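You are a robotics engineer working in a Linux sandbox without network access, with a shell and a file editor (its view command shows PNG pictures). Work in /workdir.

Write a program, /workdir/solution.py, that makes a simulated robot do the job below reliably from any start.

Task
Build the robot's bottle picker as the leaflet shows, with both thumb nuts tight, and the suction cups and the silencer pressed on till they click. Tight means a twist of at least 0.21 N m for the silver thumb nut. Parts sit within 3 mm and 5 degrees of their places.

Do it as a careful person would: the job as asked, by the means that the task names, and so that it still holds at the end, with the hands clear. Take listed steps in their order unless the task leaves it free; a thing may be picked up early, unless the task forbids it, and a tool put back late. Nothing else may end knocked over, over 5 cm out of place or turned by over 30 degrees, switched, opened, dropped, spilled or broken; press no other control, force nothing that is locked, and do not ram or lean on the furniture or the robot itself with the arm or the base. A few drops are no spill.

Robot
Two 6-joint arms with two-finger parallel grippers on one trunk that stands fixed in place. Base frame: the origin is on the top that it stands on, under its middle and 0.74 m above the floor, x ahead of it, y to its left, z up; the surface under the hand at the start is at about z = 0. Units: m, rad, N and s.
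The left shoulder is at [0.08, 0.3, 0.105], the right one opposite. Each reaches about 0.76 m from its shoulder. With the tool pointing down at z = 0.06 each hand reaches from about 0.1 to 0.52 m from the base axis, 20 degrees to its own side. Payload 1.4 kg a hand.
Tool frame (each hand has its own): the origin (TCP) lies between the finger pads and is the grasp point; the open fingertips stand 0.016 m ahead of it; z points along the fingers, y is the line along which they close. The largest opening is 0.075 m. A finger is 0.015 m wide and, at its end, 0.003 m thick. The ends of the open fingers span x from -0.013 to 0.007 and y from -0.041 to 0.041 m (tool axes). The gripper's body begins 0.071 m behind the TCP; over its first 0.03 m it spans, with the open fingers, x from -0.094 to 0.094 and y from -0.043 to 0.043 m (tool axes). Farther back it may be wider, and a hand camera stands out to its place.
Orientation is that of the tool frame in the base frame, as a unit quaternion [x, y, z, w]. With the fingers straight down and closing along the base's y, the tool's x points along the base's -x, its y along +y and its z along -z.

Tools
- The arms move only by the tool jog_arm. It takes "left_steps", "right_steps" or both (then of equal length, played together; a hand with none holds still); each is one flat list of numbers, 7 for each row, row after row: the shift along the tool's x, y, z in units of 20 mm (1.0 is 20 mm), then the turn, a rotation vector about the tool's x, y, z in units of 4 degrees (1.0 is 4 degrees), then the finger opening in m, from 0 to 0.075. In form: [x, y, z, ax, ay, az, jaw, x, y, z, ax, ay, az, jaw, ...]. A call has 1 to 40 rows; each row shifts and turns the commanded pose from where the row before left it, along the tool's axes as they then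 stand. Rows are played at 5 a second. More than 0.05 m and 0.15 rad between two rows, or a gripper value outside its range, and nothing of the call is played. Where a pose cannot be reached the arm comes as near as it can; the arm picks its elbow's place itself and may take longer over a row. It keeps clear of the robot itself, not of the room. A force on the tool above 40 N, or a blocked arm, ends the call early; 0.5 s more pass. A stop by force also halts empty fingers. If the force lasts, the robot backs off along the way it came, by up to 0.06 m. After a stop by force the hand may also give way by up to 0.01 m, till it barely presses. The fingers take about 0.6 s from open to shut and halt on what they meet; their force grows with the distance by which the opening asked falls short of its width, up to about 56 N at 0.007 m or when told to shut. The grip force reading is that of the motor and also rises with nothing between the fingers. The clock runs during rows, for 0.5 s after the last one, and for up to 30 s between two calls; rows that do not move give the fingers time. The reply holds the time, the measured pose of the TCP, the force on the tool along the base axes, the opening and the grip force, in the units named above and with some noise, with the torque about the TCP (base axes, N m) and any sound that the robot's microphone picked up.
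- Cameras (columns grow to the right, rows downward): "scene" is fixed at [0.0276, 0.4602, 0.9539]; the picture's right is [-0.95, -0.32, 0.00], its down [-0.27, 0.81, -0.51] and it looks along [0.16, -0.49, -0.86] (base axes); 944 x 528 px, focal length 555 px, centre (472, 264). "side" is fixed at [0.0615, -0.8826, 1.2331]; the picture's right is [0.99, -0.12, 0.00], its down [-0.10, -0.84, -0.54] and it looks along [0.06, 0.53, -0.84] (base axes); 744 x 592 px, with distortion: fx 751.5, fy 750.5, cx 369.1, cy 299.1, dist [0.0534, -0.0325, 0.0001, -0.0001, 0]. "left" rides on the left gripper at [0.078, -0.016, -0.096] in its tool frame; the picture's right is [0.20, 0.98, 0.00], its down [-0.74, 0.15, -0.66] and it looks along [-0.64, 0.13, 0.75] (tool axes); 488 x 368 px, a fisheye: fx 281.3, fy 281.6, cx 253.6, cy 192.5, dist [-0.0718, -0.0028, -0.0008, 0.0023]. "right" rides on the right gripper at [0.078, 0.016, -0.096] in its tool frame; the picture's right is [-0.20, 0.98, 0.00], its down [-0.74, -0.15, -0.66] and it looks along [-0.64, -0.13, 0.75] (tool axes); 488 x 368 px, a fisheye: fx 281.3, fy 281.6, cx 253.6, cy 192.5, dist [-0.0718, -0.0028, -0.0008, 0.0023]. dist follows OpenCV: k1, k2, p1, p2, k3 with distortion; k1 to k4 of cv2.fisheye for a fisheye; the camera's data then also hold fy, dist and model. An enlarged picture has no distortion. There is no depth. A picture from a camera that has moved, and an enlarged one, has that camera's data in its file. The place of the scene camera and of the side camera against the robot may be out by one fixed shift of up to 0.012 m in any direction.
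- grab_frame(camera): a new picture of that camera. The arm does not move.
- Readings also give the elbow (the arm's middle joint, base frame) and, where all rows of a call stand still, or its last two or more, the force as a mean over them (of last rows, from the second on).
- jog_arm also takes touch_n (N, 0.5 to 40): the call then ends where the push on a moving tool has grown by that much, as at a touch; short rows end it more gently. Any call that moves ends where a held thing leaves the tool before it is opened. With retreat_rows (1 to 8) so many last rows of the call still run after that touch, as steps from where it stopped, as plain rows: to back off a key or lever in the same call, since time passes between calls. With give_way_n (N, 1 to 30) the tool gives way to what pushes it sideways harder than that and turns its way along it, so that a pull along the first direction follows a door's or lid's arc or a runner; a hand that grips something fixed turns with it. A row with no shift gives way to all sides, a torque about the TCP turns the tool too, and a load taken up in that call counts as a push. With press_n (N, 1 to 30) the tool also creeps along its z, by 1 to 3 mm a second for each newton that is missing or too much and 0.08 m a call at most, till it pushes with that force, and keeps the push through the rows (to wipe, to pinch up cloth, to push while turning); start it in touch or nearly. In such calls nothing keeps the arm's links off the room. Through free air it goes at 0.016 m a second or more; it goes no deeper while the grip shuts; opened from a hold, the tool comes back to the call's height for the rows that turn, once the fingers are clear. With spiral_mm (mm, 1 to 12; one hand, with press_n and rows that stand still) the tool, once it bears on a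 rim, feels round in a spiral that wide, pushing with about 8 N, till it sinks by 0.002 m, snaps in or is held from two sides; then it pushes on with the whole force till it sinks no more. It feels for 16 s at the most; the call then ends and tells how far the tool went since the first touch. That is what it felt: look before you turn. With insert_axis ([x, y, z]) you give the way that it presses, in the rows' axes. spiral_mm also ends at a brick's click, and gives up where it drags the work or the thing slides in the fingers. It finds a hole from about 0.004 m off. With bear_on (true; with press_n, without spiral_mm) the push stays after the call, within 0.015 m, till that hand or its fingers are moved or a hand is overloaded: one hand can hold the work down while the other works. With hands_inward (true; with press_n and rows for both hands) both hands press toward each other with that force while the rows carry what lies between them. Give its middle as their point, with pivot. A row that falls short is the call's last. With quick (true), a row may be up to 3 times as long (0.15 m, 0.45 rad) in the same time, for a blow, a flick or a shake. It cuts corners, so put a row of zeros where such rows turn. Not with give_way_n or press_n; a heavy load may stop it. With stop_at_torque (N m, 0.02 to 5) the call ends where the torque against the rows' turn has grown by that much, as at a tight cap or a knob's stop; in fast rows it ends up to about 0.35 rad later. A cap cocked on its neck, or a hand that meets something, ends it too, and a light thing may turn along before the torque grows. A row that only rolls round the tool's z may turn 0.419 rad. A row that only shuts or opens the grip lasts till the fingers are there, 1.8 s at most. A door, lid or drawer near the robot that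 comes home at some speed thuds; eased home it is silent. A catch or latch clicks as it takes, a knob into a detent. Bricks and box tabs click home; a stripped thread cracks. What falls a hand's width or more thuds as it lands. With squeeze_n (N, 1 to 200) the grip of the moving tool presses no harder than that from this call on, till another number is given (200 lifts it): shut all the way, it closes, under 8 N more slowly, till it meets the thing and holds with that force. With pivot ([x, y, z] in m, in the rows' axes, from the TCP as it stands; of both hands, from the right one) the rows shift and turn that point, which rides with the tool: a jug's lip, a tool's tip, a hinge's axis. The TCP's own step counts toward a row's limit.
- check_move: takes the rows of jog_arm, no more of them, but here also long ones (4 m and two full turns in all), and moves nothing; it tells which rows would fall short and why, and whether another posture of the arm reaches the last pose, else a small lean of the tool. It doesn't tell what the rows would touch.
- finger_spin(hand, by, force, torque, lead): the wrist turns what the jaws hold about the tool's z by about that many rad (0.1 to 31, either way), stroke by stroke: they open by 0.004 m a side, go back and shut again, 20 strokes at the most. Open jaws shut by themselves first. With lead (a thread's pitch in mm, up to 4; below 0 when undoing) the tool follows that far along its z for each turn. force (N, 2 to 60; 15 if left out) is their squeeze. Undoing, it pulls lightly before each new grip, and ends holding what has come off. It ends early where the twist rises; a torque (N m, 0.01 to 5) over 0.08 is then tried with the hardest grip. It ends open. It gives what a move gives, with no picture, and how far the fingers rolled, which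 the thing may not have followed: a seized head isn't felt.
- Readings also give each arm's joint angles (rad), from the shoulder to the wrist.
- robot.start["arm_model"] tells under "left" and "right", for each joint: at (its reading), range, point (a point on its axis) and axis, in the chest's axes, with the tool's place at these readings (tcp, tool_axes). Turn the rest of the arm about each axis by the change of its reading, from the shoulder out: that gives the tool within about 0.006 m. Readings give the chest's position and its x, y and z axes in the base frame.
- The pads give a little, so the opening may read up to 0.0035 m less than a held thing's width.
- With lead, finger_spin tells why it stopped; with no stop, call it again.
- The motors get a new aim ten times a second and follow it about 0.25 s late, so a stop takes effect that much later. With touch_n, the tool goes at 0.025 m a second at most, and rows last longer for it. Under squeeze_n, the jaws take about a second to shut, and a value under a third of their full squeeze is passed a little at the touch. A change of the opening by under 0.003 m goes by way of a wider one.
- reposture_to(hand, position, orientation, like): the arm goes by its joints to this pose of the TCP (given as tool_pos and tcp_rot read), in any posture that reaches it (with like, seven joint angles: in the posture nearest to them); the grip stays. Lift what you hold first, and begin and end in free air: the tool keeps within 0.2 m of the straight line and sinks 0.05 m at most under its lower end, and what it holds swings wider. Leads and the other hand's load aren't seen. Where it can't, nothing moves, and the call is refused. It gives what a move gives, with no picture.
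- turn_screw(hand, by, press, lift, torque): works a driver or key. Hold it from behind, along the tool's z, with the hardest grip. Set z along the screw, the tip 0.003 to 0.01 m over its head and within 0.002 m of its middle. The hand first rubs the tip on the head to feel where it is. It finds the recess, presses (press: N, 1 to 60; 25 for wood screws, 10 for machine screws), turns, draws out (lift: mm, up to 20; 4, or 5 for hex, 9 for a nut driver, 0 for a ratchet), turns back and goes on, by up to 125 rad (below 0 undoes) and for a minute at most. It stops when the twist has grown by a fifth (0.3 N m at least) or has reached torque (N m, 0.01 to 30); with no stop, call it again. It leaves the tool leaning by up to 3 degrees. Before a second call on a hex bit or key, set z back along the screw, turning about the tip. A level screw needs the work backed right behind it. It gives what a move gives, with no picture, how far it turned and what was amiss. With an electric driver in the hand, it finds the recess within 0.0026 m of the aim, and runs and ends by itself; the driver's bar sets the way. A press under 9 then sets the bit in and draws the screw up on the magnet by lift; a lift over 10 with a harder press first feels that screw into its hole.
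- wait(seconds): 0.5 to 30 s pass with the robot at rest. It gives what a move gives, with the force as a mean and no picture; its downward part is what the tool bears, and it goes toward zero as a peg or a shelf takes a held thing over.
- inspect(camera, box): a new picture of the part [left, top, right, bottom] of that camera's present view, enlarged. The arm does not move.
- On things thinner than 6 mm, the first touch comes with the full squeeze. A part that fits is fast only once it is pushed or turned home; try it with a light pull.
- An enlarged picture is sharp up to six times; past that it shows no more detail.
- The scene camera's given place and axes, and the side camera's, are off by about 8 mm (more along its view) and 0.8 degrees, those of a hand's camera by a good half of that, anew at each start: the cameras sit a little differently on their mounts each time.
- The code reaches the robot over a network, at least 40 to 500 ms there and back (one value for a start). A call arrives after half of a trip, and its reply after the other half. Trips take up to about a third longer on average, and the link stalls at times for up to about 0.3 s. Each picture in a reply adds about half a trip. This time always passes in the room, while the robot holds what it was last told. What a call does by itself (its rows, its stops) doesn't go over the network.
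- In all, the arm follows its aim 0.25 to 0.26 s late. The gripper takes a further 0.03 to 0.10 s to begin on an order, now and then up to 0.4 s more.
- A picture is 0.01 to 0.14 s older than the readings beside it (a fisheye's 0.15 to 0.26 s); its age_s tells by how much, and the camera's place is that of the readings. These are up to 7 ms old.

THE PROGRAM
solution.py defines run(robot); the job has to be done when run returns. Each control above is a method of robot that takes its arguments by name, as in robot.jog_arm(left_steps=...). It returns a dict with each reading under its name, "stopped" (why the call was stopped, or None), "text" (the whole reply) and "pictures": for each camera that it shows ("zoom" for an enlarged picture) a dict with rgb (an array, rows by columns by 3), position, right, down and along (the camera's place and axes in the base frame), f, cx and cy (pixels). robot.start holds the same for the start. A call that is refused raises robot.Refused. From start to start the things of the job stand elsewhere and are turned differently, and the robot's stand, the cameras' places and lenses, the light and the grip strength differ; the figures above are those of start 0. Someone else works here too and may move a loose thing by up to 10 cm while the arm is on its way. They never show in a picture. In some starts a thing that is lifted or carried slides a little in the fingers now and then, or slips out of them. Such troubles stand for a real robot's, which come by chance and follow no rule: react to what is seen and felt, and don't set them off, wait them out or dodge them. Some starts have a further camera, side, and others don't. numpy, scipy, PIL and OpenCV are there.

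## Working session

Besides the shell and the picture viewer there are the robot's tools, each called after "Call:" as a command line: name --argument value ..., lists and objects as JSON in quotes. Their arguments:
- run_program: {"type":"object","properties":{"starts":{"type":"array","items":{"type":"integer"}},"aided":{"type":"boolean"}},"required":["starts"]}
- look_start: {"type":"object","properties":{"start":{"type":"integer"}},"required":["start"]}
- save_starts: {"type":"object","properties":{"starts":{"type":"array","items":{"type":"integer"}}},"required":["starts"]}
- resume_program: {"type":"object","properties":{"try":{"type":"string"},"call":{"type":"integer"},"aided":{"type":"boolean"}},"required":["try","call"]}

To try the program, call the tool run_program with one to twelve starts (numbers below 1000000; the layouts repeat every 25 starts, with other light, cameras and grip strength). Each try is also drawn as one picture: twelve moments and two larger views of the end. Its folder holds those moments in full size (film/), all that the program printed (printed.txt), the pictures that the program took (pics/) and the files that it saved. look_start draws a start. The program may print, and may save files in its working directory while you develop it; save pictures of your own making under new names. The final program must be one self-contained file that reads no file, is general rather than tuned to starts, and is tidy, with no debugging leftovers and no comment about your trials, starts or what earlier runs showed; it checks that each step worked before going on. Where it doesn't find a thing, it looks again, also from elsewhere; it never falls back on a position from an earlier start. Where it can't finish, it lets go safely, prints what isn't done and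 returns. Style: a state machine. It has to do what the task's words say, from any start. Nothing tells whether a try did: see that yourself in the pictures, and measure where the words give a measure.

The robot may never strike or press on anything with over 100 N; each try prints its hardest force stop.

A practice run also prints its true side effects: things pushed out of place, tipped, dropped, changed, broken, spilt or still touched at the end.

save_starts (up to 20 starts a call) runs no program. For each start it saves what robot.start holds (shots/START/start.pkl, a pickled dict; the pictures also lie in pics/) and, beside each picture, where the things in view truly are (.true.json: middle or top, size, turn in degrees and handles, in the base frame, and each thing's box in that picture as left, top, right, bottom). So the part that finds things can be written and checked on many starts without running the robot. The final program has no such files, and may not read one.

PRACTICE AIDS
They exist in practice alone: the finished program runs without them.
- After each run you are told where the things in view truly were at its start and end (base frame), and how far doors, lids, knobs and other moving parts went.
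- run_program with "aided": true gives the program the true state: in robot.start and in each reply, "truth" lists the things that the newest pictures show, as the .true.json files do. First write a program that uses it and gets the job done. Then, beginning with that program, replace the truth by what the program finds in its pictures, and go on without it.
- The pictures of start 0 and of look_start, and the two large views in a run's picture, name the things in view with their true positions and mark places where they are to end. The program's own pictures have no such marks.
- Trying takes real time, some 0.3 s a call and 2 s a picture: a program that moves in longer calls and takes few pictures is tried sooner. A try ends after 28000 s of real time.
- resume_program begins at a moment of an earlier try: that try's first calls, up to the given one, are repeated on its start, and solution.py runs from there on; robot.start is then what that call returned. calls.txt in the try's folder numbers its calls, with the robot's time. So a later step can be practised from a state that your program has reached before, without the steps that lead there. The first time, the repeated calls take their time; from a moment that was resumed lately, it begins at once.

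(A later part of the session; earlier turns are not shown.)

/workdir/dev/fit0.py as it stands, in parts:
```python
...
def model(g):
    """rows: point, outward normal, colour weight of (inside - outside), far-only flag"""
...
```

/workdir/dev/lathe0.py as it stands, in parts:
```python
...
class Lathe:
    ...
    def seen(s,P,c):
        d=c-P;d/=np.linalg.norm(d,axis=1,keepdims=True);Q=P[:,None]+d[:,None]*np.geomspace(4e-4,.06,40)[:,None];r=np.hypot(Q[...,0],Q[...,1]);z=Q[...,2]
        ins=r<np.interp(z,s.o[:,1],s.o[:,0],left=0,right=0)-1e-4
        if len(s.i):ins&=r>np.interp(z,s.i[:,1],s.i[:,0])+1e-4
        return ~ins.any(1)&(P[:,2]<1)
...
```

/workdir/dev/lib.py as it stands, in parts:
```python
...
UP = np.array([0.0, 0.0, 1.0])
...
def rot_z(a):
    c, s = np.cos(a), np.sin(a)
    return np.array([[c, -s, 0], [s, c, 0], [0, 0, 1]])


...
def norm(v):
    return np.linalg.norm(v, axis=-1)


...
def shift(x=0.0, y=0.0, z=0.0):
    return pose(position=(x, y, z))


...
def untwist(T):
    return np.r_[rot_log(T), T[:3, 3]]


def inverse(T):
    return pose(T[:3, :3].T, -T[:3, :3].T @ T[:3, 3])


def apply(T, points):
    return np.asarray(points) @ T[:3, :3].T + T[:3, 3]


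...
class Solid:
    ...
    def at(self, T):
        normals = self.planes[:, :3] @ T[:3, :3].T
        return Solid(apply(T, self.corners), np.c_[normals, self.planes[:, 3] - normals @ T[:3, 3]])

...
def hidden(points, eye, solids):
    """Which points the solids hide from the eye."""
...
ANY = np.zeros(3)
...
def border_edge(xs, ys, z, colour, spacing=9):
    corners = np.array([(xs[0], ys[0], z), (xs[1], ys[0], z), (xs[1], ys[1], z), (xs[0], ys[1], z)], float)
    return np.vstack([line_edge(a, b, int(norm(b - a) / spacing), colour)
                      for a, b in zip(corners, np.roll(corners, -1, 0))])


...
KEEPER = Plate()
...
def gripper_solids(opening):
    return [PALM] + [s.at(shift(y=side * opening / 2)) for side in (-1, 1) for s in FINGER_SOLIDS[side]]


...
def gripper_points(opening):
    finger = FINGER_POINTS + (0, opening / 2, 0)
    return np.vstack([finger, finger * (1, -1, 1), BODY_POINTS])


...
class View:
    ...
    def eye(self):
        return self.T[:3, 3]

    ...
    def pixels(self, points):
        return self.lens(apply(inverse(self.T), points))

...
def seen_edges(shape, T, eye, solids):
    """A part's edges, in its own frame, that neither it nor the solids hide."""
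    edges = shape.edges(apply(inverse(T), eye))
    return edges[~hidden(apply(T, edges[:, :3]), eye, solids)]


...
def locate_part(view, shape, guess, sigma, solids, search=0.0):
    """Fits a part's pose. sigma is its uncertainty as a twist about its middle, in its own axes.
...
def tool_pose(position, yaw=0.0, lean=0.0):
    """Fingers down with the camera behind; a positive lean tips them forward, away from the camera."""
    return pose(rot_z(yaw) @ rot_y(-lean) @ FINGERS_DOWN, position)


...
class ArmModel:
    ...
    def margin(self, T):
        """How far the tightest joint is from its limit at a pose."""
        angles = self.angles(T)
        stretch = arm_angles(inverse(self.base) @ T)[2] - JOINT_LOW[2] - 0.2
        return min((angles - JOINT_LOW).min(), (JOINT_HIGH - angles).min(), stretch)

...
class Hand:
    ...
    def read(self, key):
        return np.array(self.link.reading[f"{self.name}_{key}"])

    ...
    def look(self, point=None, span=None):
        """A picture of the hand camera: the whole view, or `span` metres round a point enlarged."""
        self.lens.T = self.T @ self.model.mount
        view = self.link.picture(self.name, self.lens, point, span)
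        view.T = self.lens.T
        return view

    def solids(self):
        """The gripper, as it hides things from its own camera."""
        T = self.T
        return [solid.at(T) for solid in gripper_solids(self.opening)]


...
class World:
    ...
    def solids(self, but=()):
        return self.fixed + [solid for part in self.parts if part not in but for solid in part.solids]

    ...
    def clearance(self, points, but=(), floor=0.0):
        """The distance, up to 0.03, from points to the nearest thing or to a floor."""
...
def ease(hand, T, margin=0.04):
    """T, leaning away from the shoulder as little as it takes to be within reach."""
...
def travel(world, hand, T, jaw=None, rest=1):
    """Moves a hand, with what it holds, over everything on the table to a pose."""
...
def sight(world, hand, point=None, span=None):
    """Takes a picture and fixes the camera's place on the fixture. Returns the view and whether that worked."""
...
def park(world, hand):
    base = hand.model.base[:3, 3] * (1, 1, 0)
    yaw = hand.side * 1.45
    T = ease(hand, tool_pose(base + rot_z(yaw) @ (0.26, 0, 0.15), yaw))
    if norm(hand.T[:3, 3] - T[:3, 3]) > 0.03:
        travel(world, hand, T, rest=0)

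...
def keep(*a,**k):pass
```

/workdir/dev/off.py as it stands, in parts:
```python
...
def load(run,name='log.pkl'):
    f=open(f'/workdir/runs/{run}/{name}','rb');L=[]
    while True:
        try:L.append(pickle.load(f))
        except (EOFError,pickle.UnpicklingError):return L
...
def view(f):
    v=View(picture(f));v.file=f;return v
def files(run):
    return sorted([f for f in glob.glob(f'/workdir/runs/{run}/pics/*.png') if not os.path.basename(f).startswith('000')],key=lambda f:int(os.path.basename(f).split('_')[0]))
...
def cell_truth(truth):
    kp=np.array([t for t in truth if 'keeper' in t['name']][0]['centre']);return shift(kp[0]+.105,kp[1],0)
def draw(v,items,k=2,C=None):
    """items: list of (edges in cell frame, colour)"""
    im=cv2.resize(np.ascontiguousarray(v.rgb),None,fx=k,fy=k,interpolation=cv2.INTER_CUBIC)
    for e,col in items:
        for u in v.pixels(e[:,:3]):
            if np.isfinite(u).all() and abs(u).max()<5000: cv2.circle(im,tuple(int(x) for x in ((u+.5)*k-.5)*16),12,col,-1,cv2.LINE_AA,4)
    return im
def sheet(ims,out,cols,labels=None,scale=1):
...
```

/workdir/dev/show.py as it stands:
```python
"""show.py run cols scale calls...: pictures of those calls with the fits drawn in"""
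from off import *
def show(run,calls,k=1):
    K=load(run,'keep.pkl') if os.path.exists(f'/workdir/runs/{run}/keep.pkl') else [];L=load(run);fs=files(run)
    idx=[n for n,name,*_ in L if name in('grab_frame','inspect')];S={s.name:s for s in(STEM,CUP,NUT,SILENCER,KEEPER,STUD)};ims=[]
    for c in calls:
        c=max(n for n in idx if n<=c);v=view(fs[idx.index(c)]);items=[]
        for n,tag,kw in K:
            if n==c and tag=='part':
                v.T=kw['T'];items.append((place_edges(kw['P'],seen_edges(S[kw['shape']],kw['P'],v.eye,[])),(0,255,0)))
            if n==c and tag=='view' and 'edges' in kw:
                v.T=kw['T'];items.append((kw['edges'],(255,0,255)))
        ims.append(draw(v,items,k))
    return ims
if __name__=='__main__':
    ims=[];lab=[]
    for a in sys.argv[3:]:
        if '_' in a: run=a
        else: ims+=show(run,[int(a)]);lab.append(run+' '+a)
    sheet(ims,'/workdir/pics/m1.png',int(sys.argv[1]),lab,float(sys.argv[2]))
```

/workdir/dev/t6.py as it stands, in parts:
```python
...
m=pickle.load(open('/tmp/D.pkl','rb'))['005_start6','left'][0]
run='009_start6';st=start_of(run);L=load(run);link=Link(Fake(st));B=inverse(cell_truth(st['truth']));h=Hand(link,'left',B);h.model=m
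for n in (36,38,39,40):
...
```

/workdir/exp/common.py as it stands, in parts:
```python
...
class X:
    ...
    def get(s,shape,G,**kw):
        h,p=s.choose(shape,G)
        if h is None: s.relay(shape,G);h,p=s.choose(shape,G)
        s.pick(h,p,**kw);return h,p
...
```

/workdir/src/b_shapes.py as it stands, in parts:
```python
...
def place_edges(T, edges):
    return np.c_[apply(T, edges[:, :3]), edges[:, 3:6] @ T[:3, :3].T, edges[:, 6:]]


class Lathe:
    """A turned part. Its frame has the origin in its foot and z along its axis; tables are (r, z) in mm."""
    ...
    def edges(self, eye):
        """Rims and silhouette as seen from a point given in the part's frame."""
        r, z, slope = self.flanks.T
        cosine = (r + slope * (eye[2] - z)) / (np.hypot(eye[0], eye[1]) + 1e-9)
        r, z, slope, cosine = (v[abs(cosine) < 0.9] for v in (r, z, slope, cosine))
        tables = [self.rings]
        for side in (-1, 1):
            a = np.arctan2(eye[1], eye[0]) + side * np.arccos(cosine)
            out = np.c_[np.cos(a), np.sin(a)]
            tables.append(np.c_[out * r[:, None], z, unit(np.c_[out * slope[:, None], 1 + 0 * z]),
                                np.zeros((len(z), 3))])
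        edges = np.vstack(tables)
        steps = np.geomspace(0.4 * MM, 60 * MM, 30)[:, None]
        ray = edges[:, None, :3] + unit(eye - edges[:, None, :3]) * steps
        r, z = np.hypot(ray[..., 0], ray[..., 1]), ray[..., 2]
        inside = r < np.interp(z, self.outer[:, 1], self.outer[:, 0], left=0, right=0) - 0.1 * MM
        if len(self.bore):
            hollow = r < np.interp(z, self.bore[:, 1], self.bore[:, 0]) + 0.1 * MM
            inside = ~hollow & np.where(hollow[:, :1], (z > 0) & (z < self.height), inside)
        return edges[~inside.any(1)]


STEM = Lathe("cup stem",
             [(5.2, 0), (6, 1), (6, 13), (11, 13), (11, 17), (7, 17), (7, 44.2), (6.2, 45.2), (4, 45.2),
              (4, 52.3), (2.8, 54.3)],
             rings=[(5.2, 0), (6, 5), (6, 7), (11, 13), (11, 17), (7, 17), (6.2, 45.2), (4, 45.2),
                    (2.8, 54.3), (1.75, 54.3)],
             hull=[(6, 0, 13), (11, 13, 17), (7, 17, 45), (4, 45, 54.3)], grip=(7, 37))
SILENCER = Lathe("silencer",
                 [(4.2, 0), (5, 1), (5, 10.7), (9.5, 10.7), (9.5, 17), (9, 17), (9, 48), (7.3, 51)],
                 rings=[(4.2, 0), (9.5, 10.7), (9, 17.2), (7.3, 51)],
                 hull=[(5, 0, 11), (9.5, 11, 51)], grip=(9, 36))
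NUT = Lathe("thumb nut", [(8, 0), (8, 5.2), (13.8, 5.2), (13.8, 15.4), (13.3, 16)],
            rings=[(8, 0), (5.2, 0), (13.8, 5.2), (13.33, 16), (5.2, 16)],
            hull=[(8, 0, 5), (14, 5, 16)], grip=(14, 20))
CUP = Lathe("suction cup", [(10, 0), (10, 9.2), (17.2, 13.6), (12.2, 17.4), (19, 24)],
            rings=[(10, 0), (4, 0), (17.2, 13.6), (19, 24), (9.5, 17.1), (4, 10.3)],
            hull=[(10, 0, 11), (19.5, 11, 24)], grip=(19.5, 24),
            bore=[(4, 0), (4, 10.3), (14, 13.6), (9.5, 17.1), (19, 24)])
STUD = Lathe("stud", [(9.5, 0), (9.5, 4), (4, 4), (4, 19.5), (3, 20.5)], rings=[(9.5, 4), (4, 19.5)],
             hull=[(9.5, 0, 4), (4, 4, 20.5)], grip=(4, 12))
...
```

```bash
cd /workdir && python3 - <<'EOF'
s=open('src/b_shapes.py').read()
i=s.index('CUP = Lathe');j=s.index('STUD = Lathe')
s=s[:i]+'''CUP = Lathe("suction cup", [(11.2, 0), (11.2, 10.4), (19.3, 15.3), (13.7, 19.6), (21.4, 27)],
            rings=[(11.2, 0), (4.5, 0), (19.3, 15.3), (21.4, 27), (10.7, 19.2), (4.5, 11.6)],
            hull=[(11.2, 0, 12), (21.4, 12, 27)], grip=(20, 25),
            bore=[(4.5, 0), (4.5, 11.6), (15.7, 15.3), (10.7, 19.2), (21.4, 27)])
'''+s[j:]
s=s.replace('''            inside = ~hollow & np.where(hollow[:, :1], (z > 0) & (z < self.height), inside)
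''','''            within = (z > 0) & (z < self.height)
            inside = np.where(hollow[:, :1], ~hollow & within, inside)
''')
open('src/b_shapes.py','w').write(s)
EOF
python3 dev/build.py lib; cat > dev/t8.py <<'EOF'
from off import *
from show import *
S={s.name:s for s in(STEM,CUP,NUT,SILENCER)};ims=[];lab=[];rows={}
for run in ('008_start0','009_start0','009_start1','009_start7','009_start6'):
    K=load(run,'keep.pkl');L=load(run);fs=files(run);idx=[n for n,name,*_ in L if name in('grab_frame','inspect')];B=inverse(cell_truth(L[0][3]['truth']))
    for n,tag,kw in K:
        if tag!='part':continue
        sh=S[kw['shape']];v=view(fs[idx.index(n)]);v.T=kw['T']
        tr=min([apply(B,t['centre']) for t in L[n][3]['truth'] if sh.name in t['name']],key=lambda c:norm(c-kw['P'][:3,3]),default=np.ones(3))
        if norm(tr-apply(kw['P'],UP*sh.height/2))>.02:continue
        g=shift(*(tr-UP*sh.height/2))
        P,fit=locate_part(v,sh,g,(.03,.03,1e-4,.02,.02,.004),[],.012)
        P,fit=locate_part(v,sh,P,(.03,.03,1e-4,.02,.02,.004),[])
        print(run,n,sh.name,fit.count,'%.2f'%fit.support,untwist(shift(z=-sh.height/2)@inverse(g)@P@shift(z=sh.height/2))*1e3)
        if sh in(CUP,SILENCER): ims.append(draw(v,[(place_edges(P,seen_edges(sh,P,v.eye,[])),(0,255,0))],2)[250:900,200:780]);lab.append(f'{run} {n}')
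sheet(ims,'pics/m1.png',4,lab,.66)
EOF
python3 dev/t8.py
```

```text
008_start0 37 cup stem 165 0.92 [-3.55  0.69  0.   -0.91 -0.62  0.82]
008_start0 41 cup stem 122 0.67 [-6.44 -5.6   0.   -0.45 -0.72  0.15]
008_start0 49 cup stem 160 0.89 [ 1.61  7.21 -0.   -1.79  0.5  -0.17]
008_start0 53 cup stem 127 0.69 [14.28 -4.28  0.   -0.32 -0.77 -0.33]
008_start0 61 cup stem 151 0.84 [-1.16 -2.49 -0.    0.26  0.43  1.14]
008_start0 65 cup stem 138 0.76 [-8.66 -2.   -0.    0.62 -0.12 -0.43]
009_start0 37 silencer 82 0.77 [-8.83 11.5   0.   -0.51 -0.05 -1.68]
009_start0 41 silencer 68 0.64 [27.48 10.4  -0.    0.35 -2.65 -1.56]
009_start0 48 silencer 75 0.69 [-8.3  15.67  0.    1.26  2.59 -1.65]
009_start0 52 silencer 67 0.62 [-16.34 -20.97  -0.01  -0.75   0.94  -2.33]
009_start0 67 cup stem 163 0.91 [-4.94 -1.13  0.   -0.67 -1.49  1.39]
009_start0 71 cup stem 143 0.79 [-2.62 -3.83  0.    0.17  0.15 -0.04]
009_start0 79 cup stem 166 0.94 [ 2.89  8.02  0.    0.76 -0.3   3.28]
009_start0 83 cup stem 153 0.84 [-2.98 -4.43  0.    0.13  0.27  0.31]
009_start0 89 suction cup 163 0.95 [-3.53 -1.24 -0.    1.3   2.56 -1.27]
009_start0 93 suction cup 161 0.91 [ 0.85  4.5  -0.   -0.5   1.66 -1.91]
009_start0 107 suction cup 164 0.95 [-18.2    1.95  -0.     2.57  -1.68   1.04]
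009_start0 111 suction cup 155 0.88 [ 16.3  -23.87  -0.    -0.3    1.58  -1.54]
009_start1 37 thumb nut 83 0.78 [ 10.2  -11.49  -0.     0.41   1.37  -2.03]
009_start1 41 thumb nut 81 0.76 [ 2.25  8.88 -0.    1.03 -0.03 -1.01]
009_start7 37 thumb nut 82 0.77 [-0.22  0.73  0.    0.45 -0.01 -0.69]
009_start7 41 thumb nut 84 0.79 [ 3.62  7.7  -0.01  1.45  0.57 -1.17]
009_start6 37 cup stem 153 0.86 [31.55 -8.82  0.    5.72  8.85  2.34]
```

View /workdir/pics/m1.png

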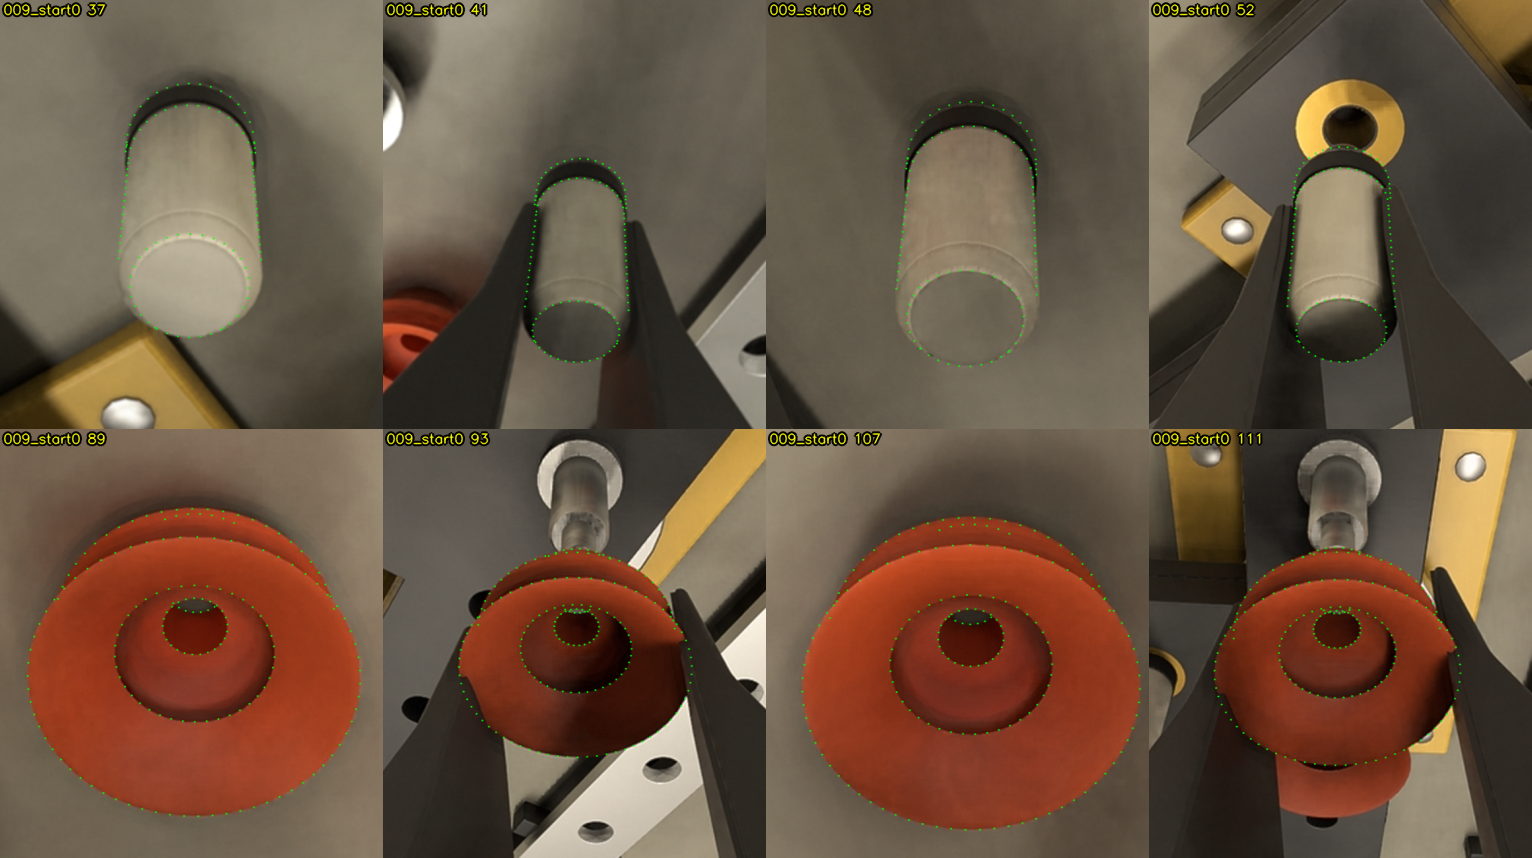

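```bash
cd /workdir && cat > exp/e6.py <<'EOF'
def run(robot):
    s=X(robot);w=s.world
    for n,h in s.hands.items():
        base=h.model.base[:3,3]*(1,1,0);seen={}
        for az,r,roll in((1.45,.26,0),(1.1,.36,-1.2),(.6,.36,0),(.3,.38,1.2),(0,.36,0),(-.1,.38,-1.3),(-.6,.36,0),(-.7,.38,1.2),(-.9,.3,-.9),(-.5,.2,0)):
            az*=h.side;roll*=h.side
            T=ease(h,tool_pose(base+rot_z(az)@(r,0,.16),az+roll))
            if w.clearance(apply(T,gripper_points(.01)))<.02:continue
            travel(w,h,T,jaw=.012,rest=2);v,ok=sight(w,h);keep('survey',T=v.T,ok=ok,hand=n,tool=v.T@inverse(h.model.mount),opening=h.opening,bases=[x.model.base for x in s.hands.values()],angles=h.angles)
            h.trim=v.T@inverse(h.T@h.model.mount)
            for k,t in enumerate(robot.start['truth']):
                c=apply(s.B,t['centre'])
                if 'keeper' not in t['name'] and v.inside(v.pixels(c),25) and norm(c-v.eye)<.42 and not hidden(c[None],v.eye,h.solids())[0] and seen.get(k,0)<(3 if t['tilt']>5 else 1):
                    z=h.look(c+np.random.randn(3)*.006,.12);keep('cand',T=z.T,t=t,c=c,tool=h.T,opening=h.opening);seen[k]=seen.get(k,0)+1
            h.trim=np.eye(4)
        P=sorted([p for p in w.parts if p.shape is not KEEPER],key=lambda p:h.side*np.arctan2(*(p.middle-base)[1::-1]))
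        for p in P:
            az=np.arctan2(*(p.middle-base)[1::-1])
            for roll in((-1,0,1) if az*h.side>.7 else(.5,)):
                T=tool_pose(p.T[:3,3]+UP*(p.shape.height+.026),az+roll)
                if h.model.margin(T)<.04 or w.clearance(apply(T,gripper_points(.06)),[p])<.008:continue
                travel(w,h,T,jaw=.06,rest=2);v=h.look(p.middle,.08);keep('hover',T=v.T,P=p.T,shape=p.shape.name,hand=n,angles=h.angles,tool=h.T,opening=h.opening)
        keep('model',hand=n,x=h.model.x,base=h.model.first_base,mount=h.model.first_mount,sightings=h.model.sightings,ms=h.model.mount_sightings)
        park(w,h)
EOF
python3 dev/build.py exp/common.py exp/e6.py
```

```text
(no output)
```

Call:
run_program --starts '[6,3,9,8,10]' --aided true

```text
start 6: the program ran to its end; ended at 215 s after 120 calls; force stops 0; side effects: none; picture: runs/010_start6/film.png
truly, at the start (base frame, m): cup stem middle [0.089, 0.448, 0.027], turned 8.0 degrees; cup stem middle [0.4, 0.455, 0.027], turned -169.0 degrees; cup stem middle [0.452, -0.01, 0.027], turned -76.0 degrees; cup stem middle [0.294, 0.223, 0.027], turned 53.0 degrees; cup stem middle [0.394, 0.151, 0.027], turned 112.0 degrees; cup stem middle [0.425, 0.367, 0.027], turned 33.0 degrees; keeper plate middle [0.23, 0.05, 0.016], turned -90.0 degrees; suction cup middle [0.385, -0.122, 0.014], turned -55.0 degrees; suction cup middle [0.368, -0.459, 0.014], turned -6.0 degrees; suction cup middle [0.104, -0.139, 0.014], turned 21.0 degrees; suction cup middle [0.388, -0.317, 0.014], turned -126.0 degrees; suction cup middle [0.249, -0.299, 0.014], turned 43.0 degrees; suction cup middle [0.293, -0.23, 0.014], turned -5.0 degrees; silver thumb nut middle [0.169, 0.252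, 0.008], turned -132.0 degrees; silver thumb nut middle [0.46, -0.4, 0.008], turned -58.0 degrees; exhaust silencer middle [0.168, 0.075, 0.026], turned 135.0 degrees
truly, at the end (base frame, m): cup stem middle [0.089, 0.448, 0.027], turned 8.0 degrees; cup stem middle [0.4, 0.455, 0.027], turned -169.0 degrees; cup stem middle [0.452, -0.01, 0.027], turned -76.0 degrees; cup stem middle [0.294, 0.223, 0.027], turned 53.0 degrees; cup stem middle [0.394, 0.151, 0.027], turned 112.0 degrees; cup stem middle [0.425, 0.367, 0.027], turned 33.0 degrees; keeper plate middle [0.23, 0.05, 0.016], turned -90.0 degrees; suction cup middle [0.385, -0.122, 0.014], turned -55.0 degrees; suction cup middle [0.368, -0.459, 0.014], turned -6.0 degrees; suction cup middle [0.104, -0.139, 0.014], turned 21.0 degrees; suction cup middle [0.388, -0.317, 0.014], turned -126.0 degrees; suction cup middle [0.249, -0.299, 0.014], turned 43.0 degrees; suction cup middle [0.293, -0.23, 0.014], turned -5.0 degrees; silver thumb nut middle [0.169, 0.252, 0.008], turned -132.0 degrees; silver thumb nut middle [0.46, -0.4, 0.008], turned -58.0 degrees; exhaust silencer middle [0.168, 0.075, 0.026], turned 135.0 degrees

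start 3: the program ran to its end; ended at 229 s after 126 calls; force stops 0; side effects: none; picture: runs/010_start3/film.png
truly, at the start (base frame, m): cup stem middle [0.212, 0.161, 0.016], turned -58.0 degrees; cup stem middle [0.166, 0.075, 0.009], turned 73.0 degrees; cup stem middle [0.364, -0.093, 0.027], turned 3.0 degrees; cup stem middle [0.475, 0.127, 0.027], turned 49.0 degrees; cup stem middle [0.392, -0.195, 0.027], turned -148.0 degrees; cup stem middle [-0.004, -0.129, 0.027], turned 67.0 degrees; keeper plate middle [0.18, -0.2, 0.016], turned -90.0 degrees; suction cup middle [0.393, -0.699, 0.014], turned 180.0 degrees; suction cup middle [0.005, -0.43, 0.014], turned -104.0 degrees; suction cup middle [0.341, -0.359, 0.014], turned 62.0 degrees; suction cup middle [0.384, -0.431, 0.014], turned 19.0 degrees; suction cup middle [0.093, -0.55, 0.014], turned 140.0 degrees; suction cup middle [0.394, -0.511, 0.014], turned -62.0 degrees; silver thumb nut middle [0.008, 0.1, 0.008], turned 112.0 degrees; silver thumb nut middle [0.203, -0.439, 0.008], turned -60.0 degrees; exhaust silencer middle [0.404, 0.142, 0.026], turned 95.0 degrees
truly, at the end (base frame, m): cup stem middle [0.212, 0.161, 0.016], turned -58.0 degrees; cup stem middle [0.166, 0.075, 0.009], turned 73.0 degrees; cup stem middle [0.364, -0.093, 0.027], turned 3.0 degrees; cup stem middle [0.475, 0.127, 0.027], turned 49.0 degrees; cup stem middle [0.392, -0.195, 0.027], turned -148.0 degrees; cup stem middle [-0.004, -0.129, 0.027], turned 67.0 degrees; keeper plate middle [0.18, -0.2, 0.016], turned -90.0 degrees; suction cup middle [0.393, -0.699, 0.014], turned 180.0 degrees; suction cup middle [0.005, -0.43, 0.014], turned -104.0 degrees; suction cup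 middle [0.341, -0.359, 0.014], turned 62.0 degrees; suction cup middle [0.384, -0.431, 0.014], turned 19.0 degrees; suction cup middle [0.093, -0.55, 0.014], turned 140.0 degrees; suction cup middle [0.394, -0.511, 0.014], turned -62.0 degrees; silver thumb nut middle [0.008, 0.1, 0.008], turned 112.0 degrees; silver thumb nut middle [0.203, -0.439, 0.008], turned -60.0 degrees; exhaust silencer middle [0.404, 0.142, 0.026], turned 95.0 degrees

start 9: the program ran to its end; ended at 217 s after 116 calls; force stops 0; side effects: none; picture: runs/010_start9/film.png
truly, at the start (base frame, m): cup stem middle [0.465, 0.354, 0.027], turned 22.0 degrees; cup stem middle [0.152, 0.096, 0.027], turned 13.0 degrees; cup stem middle [0.414, 0.036, 0.027], turned 172.0 degrees; cup stem middle [0.096, 0.152, 0.027], turned -154.0 degrees; cup stem middle [0.214, 0.337, 0.009], turned 84.0 degrees; cup stem middle [0.184, 0.015, 0.027], turned 86.0 degrees; keeper plate middle [0.23, -0.05, 0.016], turned -90.0 degrees; suction cup middle [0.358, -0.354, 0.014], turned -166.0 degrees; suction cup middle [0.323, -0.275, 0.014], turned 7.0 degrees; suction cup middle [0.177, -0.379, 0.014], turned 94.0 degrees; suction cup middle [0.381, -0.173, 0.014], turned 81.0 degrees; suction cup middle [0.346, -0.458, 0.014], turned -57.0 degrees; suction cup middle [0.422, -0.303, 0.014], turned 2.0 degrees; silver thumb nut middle [0.482, 0.288, 0.008], turned 87.0 degrees; silver thumb nut middle [0.158, -0.321, 0.008], turned 14.0 degrees; exhaust silencer middle [0.437, 0.157, 0.026], turned 0.0 degrees
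truly, at the end (base frame, m): cup stem middle [0.465, 0.354, 0.027], turned 22.0 degrees; cup stem middle [0.152, 0.096, 0.027], turned 13.0 degrees; cup stem middle [0.414, 0.036, 0.027], turned 172.0 degrees; cup stem middle [0.096, 0.152, 0.027], turned -154.0 degrees; cup stem middle [0.214, 0.337, 0.009], turned 84.0 degrees; cup stem middle [0.184, 0.015, 0.027], turned 86.0 degrees; keeper plate middle [0.23, -0.05, 0.016], turned -90.0 degrees; suction cup middle [0.358, -0.354, 0.014], turned -166.0 degrees; suction cup middle [0.323, -0.275, 0.014], turned 7.0 degrees; suction cup middle [0.177, -0.379, 0.014], turned 94.0 degrees; suction cup middle [0.381, -0.173, 0.014], turned 81.0 degrees; suction cup middle [0.346, -0.458, 0.014], turned -57.0 degrees; suction cup middle [0.422, -0.303, 0.014], turned 2.0 degrees; silver thumb nut middle [0.482, 0.288, 0.008], turned 87.0 degrees; silver thumb nut middle [0.158, -0.321, 0.008], turned 14.0 degrees; exhaust silencer middle [0.437, 0.157, 0.026], turned 0.0 degrees

start 8: the program ran to its end; ended at 229 s after 127 calls; force stops 0; side effects: none; picture: runs/010_start8/film.png
truly, at the start (base frame, m): cup stem middle [0.047, 0.549, 0.027], turned -95.0 degrees; cup stem middle [0.24, 0.692, 0.027], turned -28.0 degrees; cup stem middle [0.541, 0.495, 0.027], turned 178.0 degrees; cup stem middle [0.389, 0.385, 0.027], turned -86.0 degrees; cup stem middle [0.061, 0.459, 0.027], turned 142.0 degrees; cup stem middle [0.379, 0.428, 0.027], turned -153.0 degrees; keeper plate middle [0.23, 0.25, 0.016], turned -90.0 degrees; suction cup middle [0.459, 0.284, 0.014], turned -176.0 degrees; suction cup middle [0.348, -0.206, 0.014], turned -103.0 degrees; suction cup middle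 [0.454, -0.013, 0.014], turned 127.0 degrees; suction cup middle [0.274, -0.144, 0.014], turned -41.0 degrees; suction cup middle [0.08, 0.155, 0.014], turned -22.0 degrees; suction cup middle [0.43, 0.134, 0.014], turned -72.0 degrees; silver thumb nut middle [0.146, 0.597, 0.008], turned -10.0 degrees; silver thumb nut middle [0.335, 0.011, 0.008], turned -179.0 degrees; exhaust silencer middle [0.153, 0.204, 0.026], turned -17.0 degrees
truly, at the end (base frame, m): cup stem middle [0.047, 0.549, 0.027], turned -95.0 degrees; cup stem middle [0.24, 0.692, 0.027], turned -28.0 degrees; cup stem middle [0.541, 0.495, 0.027], turned 178.0 degrees; cup stem middle [0.389, 0.385, 0.027], turned -86.0 degrees; cup stem middle [0.061, 0.459, 0.027], turned 142.0 degrees; cup stem middle [0.379, 0.428, 0.027], turned -153.0 degrees; keeper plate middle [0.23, 0.25, 0.016], turned -90.0 degrees; suction cup middle [0.459, 0.284, 0.014], turned -176.0 degrees; suction cup middle [0.348, -0.206, 0.014], turned -103.0 degrees; suction cup middle [0.454, -0.013, 0.014], turned 127.0 degrees; suction cup middle [0.274, -0.144, 0.014], turned -41.0 degrees; suction cup middle [0.08, 0.155, 0.014], turned -22.0 degrees; suction cup middle [0.43, 0.134, 0.014], turned -72.0 degrees; silver thumb nut middle [0.146, 0.597, 0.008], turned -10.0 degrees; silver thumb nut middle [0.335, 0.011, 0.008], turned -179.0 degrees; exhaust silencer middle [0.153, 0.204, 0.026], turned -17.0 degrees

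start 10: the program ran to its end; ended at 216 s after 128 calls; force stops 0; side effects: none; picture: runs/010_start10/film.png
truly, at the start (base frame, m): cup stem middle [0.451, -0.118, 0.027], turned -162.0 degrees; cup stem middle [0.294, 0.302, 0.009], turned 38.0 degrees; cup stem middle [0.443, 0.252, 0.027], turned -168.0 degrees; cup stem middle [0.092, 0.091, 0.027], turned 134.0 degrees; cup stem middle [0.253, 0.286, 0.027], turned -88.0 degrees; cup stem middle [0.438, 0.054, 0.027], turned 70.0 degrees; keeper plate middle [0.23, -0.15, 0.016], turned -90.0 degrees; suction cup middle [0.561, -0.577, 0.014], turned 140.0 degrees; suction cup middle [0.425, -0.455, 0.014], turned 178.0 degrees; suction cup middle [0.126, -0.489, 0.014], turned 54.0 degrees; suction cup middle [0.357, -0.424, 0.014], turned 84.0 degrees; suction cup middle [0.241, -0.41, 0.014], turned -22.0 degrees; suction cup middle [0.32, -0.571, 0.014], turned -92.0 degrees; silver thumb nut middle [0.508, 0.2, 0.008], turned -98.0 degrees; silver thumb nut middle [0.127, -0.152, 0.008], turned -134.0 degrees; exhaust silencer middle [0.411, 0.189, 0.026], turned 74.0 degrees
truly, at the end (base frame, m): cup stem middle [0.451, -0.118, 0.027], turned -162.0 degrees; cup stem middle [0.294, 0.302, 0.009], turned 38.0 degrees; cup stem middle [0.443, 0.252, 0.027], turned -168.0 degrees; cup stem middle [0.092, 0.091, 0.027], turned 134.0 degrees; cup stem middle [0.253, 0.286, 0.027], turned -88.0 degrees; cup stem middle [0.438, 0.054, 0.027], turned 70.0 degrees; keeper plate middle [0.23, -0.15, 0.016], turned -90.0 degrees; suction cup middle [0.561, -0.577, 0.014], turned 140.0 degrees; suction cup middle [0.425, -0.455, 0.014], turned 178.0 degrees; suction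 cup middle [0.126, -0.489, 0.014], turned 54.0 degrees; suction cup middle [0.357, -0.424, 0.014], turned 84.0 degrees; suction cup middle [0.241, -0.41, 0.014], turned -22.0 degrees; suction cup middle [0.32, -0.571, 0.014], turned -92.0 degrees; silver thumb nut middle [0.508, 0.2, 0.008], turned -98.0 degrees; silver thumb nut middle [0.127, -0.152, 0.008], turned -134.0 degrees; exhaust silencer middle [0.411, 0.189, 0.026], turned 74.0 degrees
```

```bash
cd /workdir && cat > dev/t9.py <<'EOF'
from off import *
S={s.name:s for s in(STEM,CUP,NUT,SILENCER)};D={}
for st in (6,3,9,8,10):
    run=f'010_start{st}';K=load(run,'keep.pkl');L=load(run);fs=files(run);idx=[n for n,name,*_ in L if name in('grab_frame','inspect')]
    for n,tag,kw in K:
        if tag=='model': D.setdefault((st,kw['hand']),{})['model']=kw
        if tag!='hover':continue
        sh=S[kw['shape']];v=view(fs[idx.index(n)]);v.T=kw['T'];G=[s.at(kw['tool']) for s in gripper_solids(kw['opening'])]
        P,fit=locate_part(v,sh,kw['P'],(.04,.04,1e-4,.02,.02,.004),G,.02)
        P,fit=locate_part(v,sh,P,(.04,.04,1e-4,.02,.02,.004),G)
        e=untwist(inverse(kw['P'])@P)*1e3
        D.setdefault((st,kw['hand']),{}).setdefault('obs',[]).append((kw['angles'],inverse(v.T)@P,kw['P'],sh.name,fit))
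        if st in(6,3) or norm(e[3:])>4: print(st,kw['hand'][0],n,sh.name[-4:],'%.2f'%fit.support,kw['angles'].round(1),e[:2].round(0),e[3:].round(1))
pickle.dump(D,open('/tmp/H.pkl','wb'))
EOF
python3 dev/t9.py
```

```text
6 l 62  cup 0.88 [-1.5  0.9 -0.8 -0.2 -0.   0.5] [-15.   7.] [-1.6 -3.9 -0.1]
6 l 64 ncer 0.69 [-1.2  0.   0.4 -0.5  0.   0.4] [ 6. 11.] [-0.3 -0.1 -1.8]
6 l 66 stem 0.92 [-0.4  0.4 -0.1 -0.5  0.   0.4] [ 1. -8.] [0.5 0.2 0.3]
6 l 68 stem 0.97 [-0.3 -0.1  0.4 -0.5  0.   0.4] [ 2. -5.] [-0.9 -0.2  0.4]
6 l 70 stem 0.93 [ 0.2  0.4 -0.1 -0.5  0.   0.4] [  6. -10.] [1.7 1.2 1.9]
6 l 72 stem 0.88 [ 0.5  0.5 -0.1 -0.4  0.   0.4] [ 5. -9.] [2.7 1.9 2.1]
6 l 74 stem 0.87 [ 1.4 -0.4  0.7 -0.5  0.  -0.8] [ 15. -18.] [7.2 5.6 0.8]
6 l 76 stem 0.88 [ 1.8 -0.4  0.7 -0.5  0.   0.8] [31. -9.] [6.7 9.8 3. ]
6 r 109 ncer 0.72 [ 1.3  0.6 -0.4 -0.2  0.   0.5] [-11.  -4.] [-0.7  1.1 -0.4]
6 r 111  cup 0.94 [ 0.4  0.1  0.4 -0.5 -0.   0.5] [-1. -3.] [ 2.1  1.  -1.8]
6 r 113  cup 0.95 [ 0.1 -0.1  0.7 -0.5 -0.   0.5] [-2. -1.] [ 2.7  0.4 -1.6]
6 r 115  cup 0.95 [ 0.   0.4  0.1 -0.4 -0.   0.5] [-1. -4.] [ 2.9 -0.4 -1.8]
6 r 117  nut 0.76 [-0.2  0.8 -0.5 -0.3 -0.   0.5] [  0. -21.] [1.7 0.3 0.1]
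6 r 119  cup 0.92 [-0.4  0.5 -0.  -0.4 -0.   0.5] [-6. -3.] [ 2.9  0.3 -1.7]
3 l 67 ncer 0.90 [-0.4  0.5 -0.2 -0.3 -0.   0.5] [  4. -11.] [1.  2.8 0.3]
3 r 101 stem 0.93 [ 0.6  0.6 -0.3 -0.2  0.   0.5] [ 2. -5.] [0.4 2.  0.8]
3 r 103 stem 0.92 [ 0.4  0.5 -0.2 -0.3 -0.   0.5] [ 0. -7.] [1.1 1.1 1.4]
3 r 105  cup 0.85 [-0.1  0.3  0.2 -0.5 -0.   0.4] [-3. -5.] [ 2.6  0.3 -1.8]
3 r 107  cup 0.93 [-0.3  0.5 -0.1 -0.4 -0.   0.4] [-5. -4.] [ 3.   0.2 -0.9]
3 r 109  cup 0.91 [-0.5  0.7 -0.4 -0.3 -0.   0.5] [-6. -4.] [ 2.3 -0.7 -0.3]
3 r 111  nut 0.74 [-0.9 -0.1  0.7 -0.6 -0.  -0.8] [-7.  0.] [ 0.6 -1.9 -0.2]
3 r 113  nut 0.71 [-0.7 -0.   0.6 -0.6 -0.  -0. ] [-14.  -3.] [ 2.6 -1.3 -0.4]
3 r 115  nut 0.74 [-0.6 -0.1  0.7 -0.6 -0.   0.8] [ -1. -11.] [ 2.7  0.2 -0.2]
3 r 117  cup 0.91 [-1.5  0.1  0.5 -0.5 -0.  -0.9] [-11.   5.] [-1.7 -2.  -0.5]
3 r 119  cup 0.91 [-1.4  0.1  0.4 -0.5 -0.  -0. ] [-12.   3.] [ 1.2 -2.6 -0.4]
3 r 121  cup 0.94 [-1.3  0.1  0.5 -0.5 -0.   0.9] [-10.  -1.] [ 2.9 -1.4 -0.6]
3 r 123  cup 0.90 [-2.2 -0.4  0.8 -0.4 -0.  -0.8] [-7. 10.] [-2.2 -1.3 -1.4]
3 r 125  cup 0.96 [-1.7 -0.4  0.8 -0.3 -0.   0.8] [-10.   3.] [ 1.8 -3.  -1.8]
```

```bash
cd /workdir && cat > dev/sv.py <<'EOF'
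from off import *
SH={'cup stem':STEM,'suction cup':CUP,'silver thumb nut':NUT,'exhaust silencer':SILENCER}
def items(st,tags):
    run=f'010_start{st}';K=load(run,'keep.pkl');L=load(run);fs=files(run);idx=[n for n,name,*_ in L if name in('grab_frame','inspect')];B=inverse(cell_truth(L[0][3]['truth']))
    for n,tag,kw in K:
        if tag in tags:
            v=view(fs[idx.index(n)]);v.T=kw['T'];v.kw=kw;v.n=n;v.B=B;v.G=[s.at(kw['tool']) for s in gripper_solids(kw['opening'])]
            v.truth=[(SH[t['name']],apply(B,t['centre']),t['tilt']) for t in L[0][3]['truth'] if t['name'] in SH];yield v
EOF
cat > dev/t10.py <<'EOF'
from sv import *
ims=[];lab=[]
for st,ks in((3,(0,2,6,8,11,12)),(8,(0,1,2,7,13,16))):
    V=list(items(st,['survey']))
    for k in ks:
        v=V[k];e=place_edges(v.B,border_edge((-60,620),(-720,720),0,ANY,15))
        ims.append(draw(v,[(e,(0,255,255))],1));lab.append(f'{st} {v.n}')
sheet(ims,'pics/m1.png',3,lab)
EOF
python3 dev/t10.py
```

```text
(no output)
```

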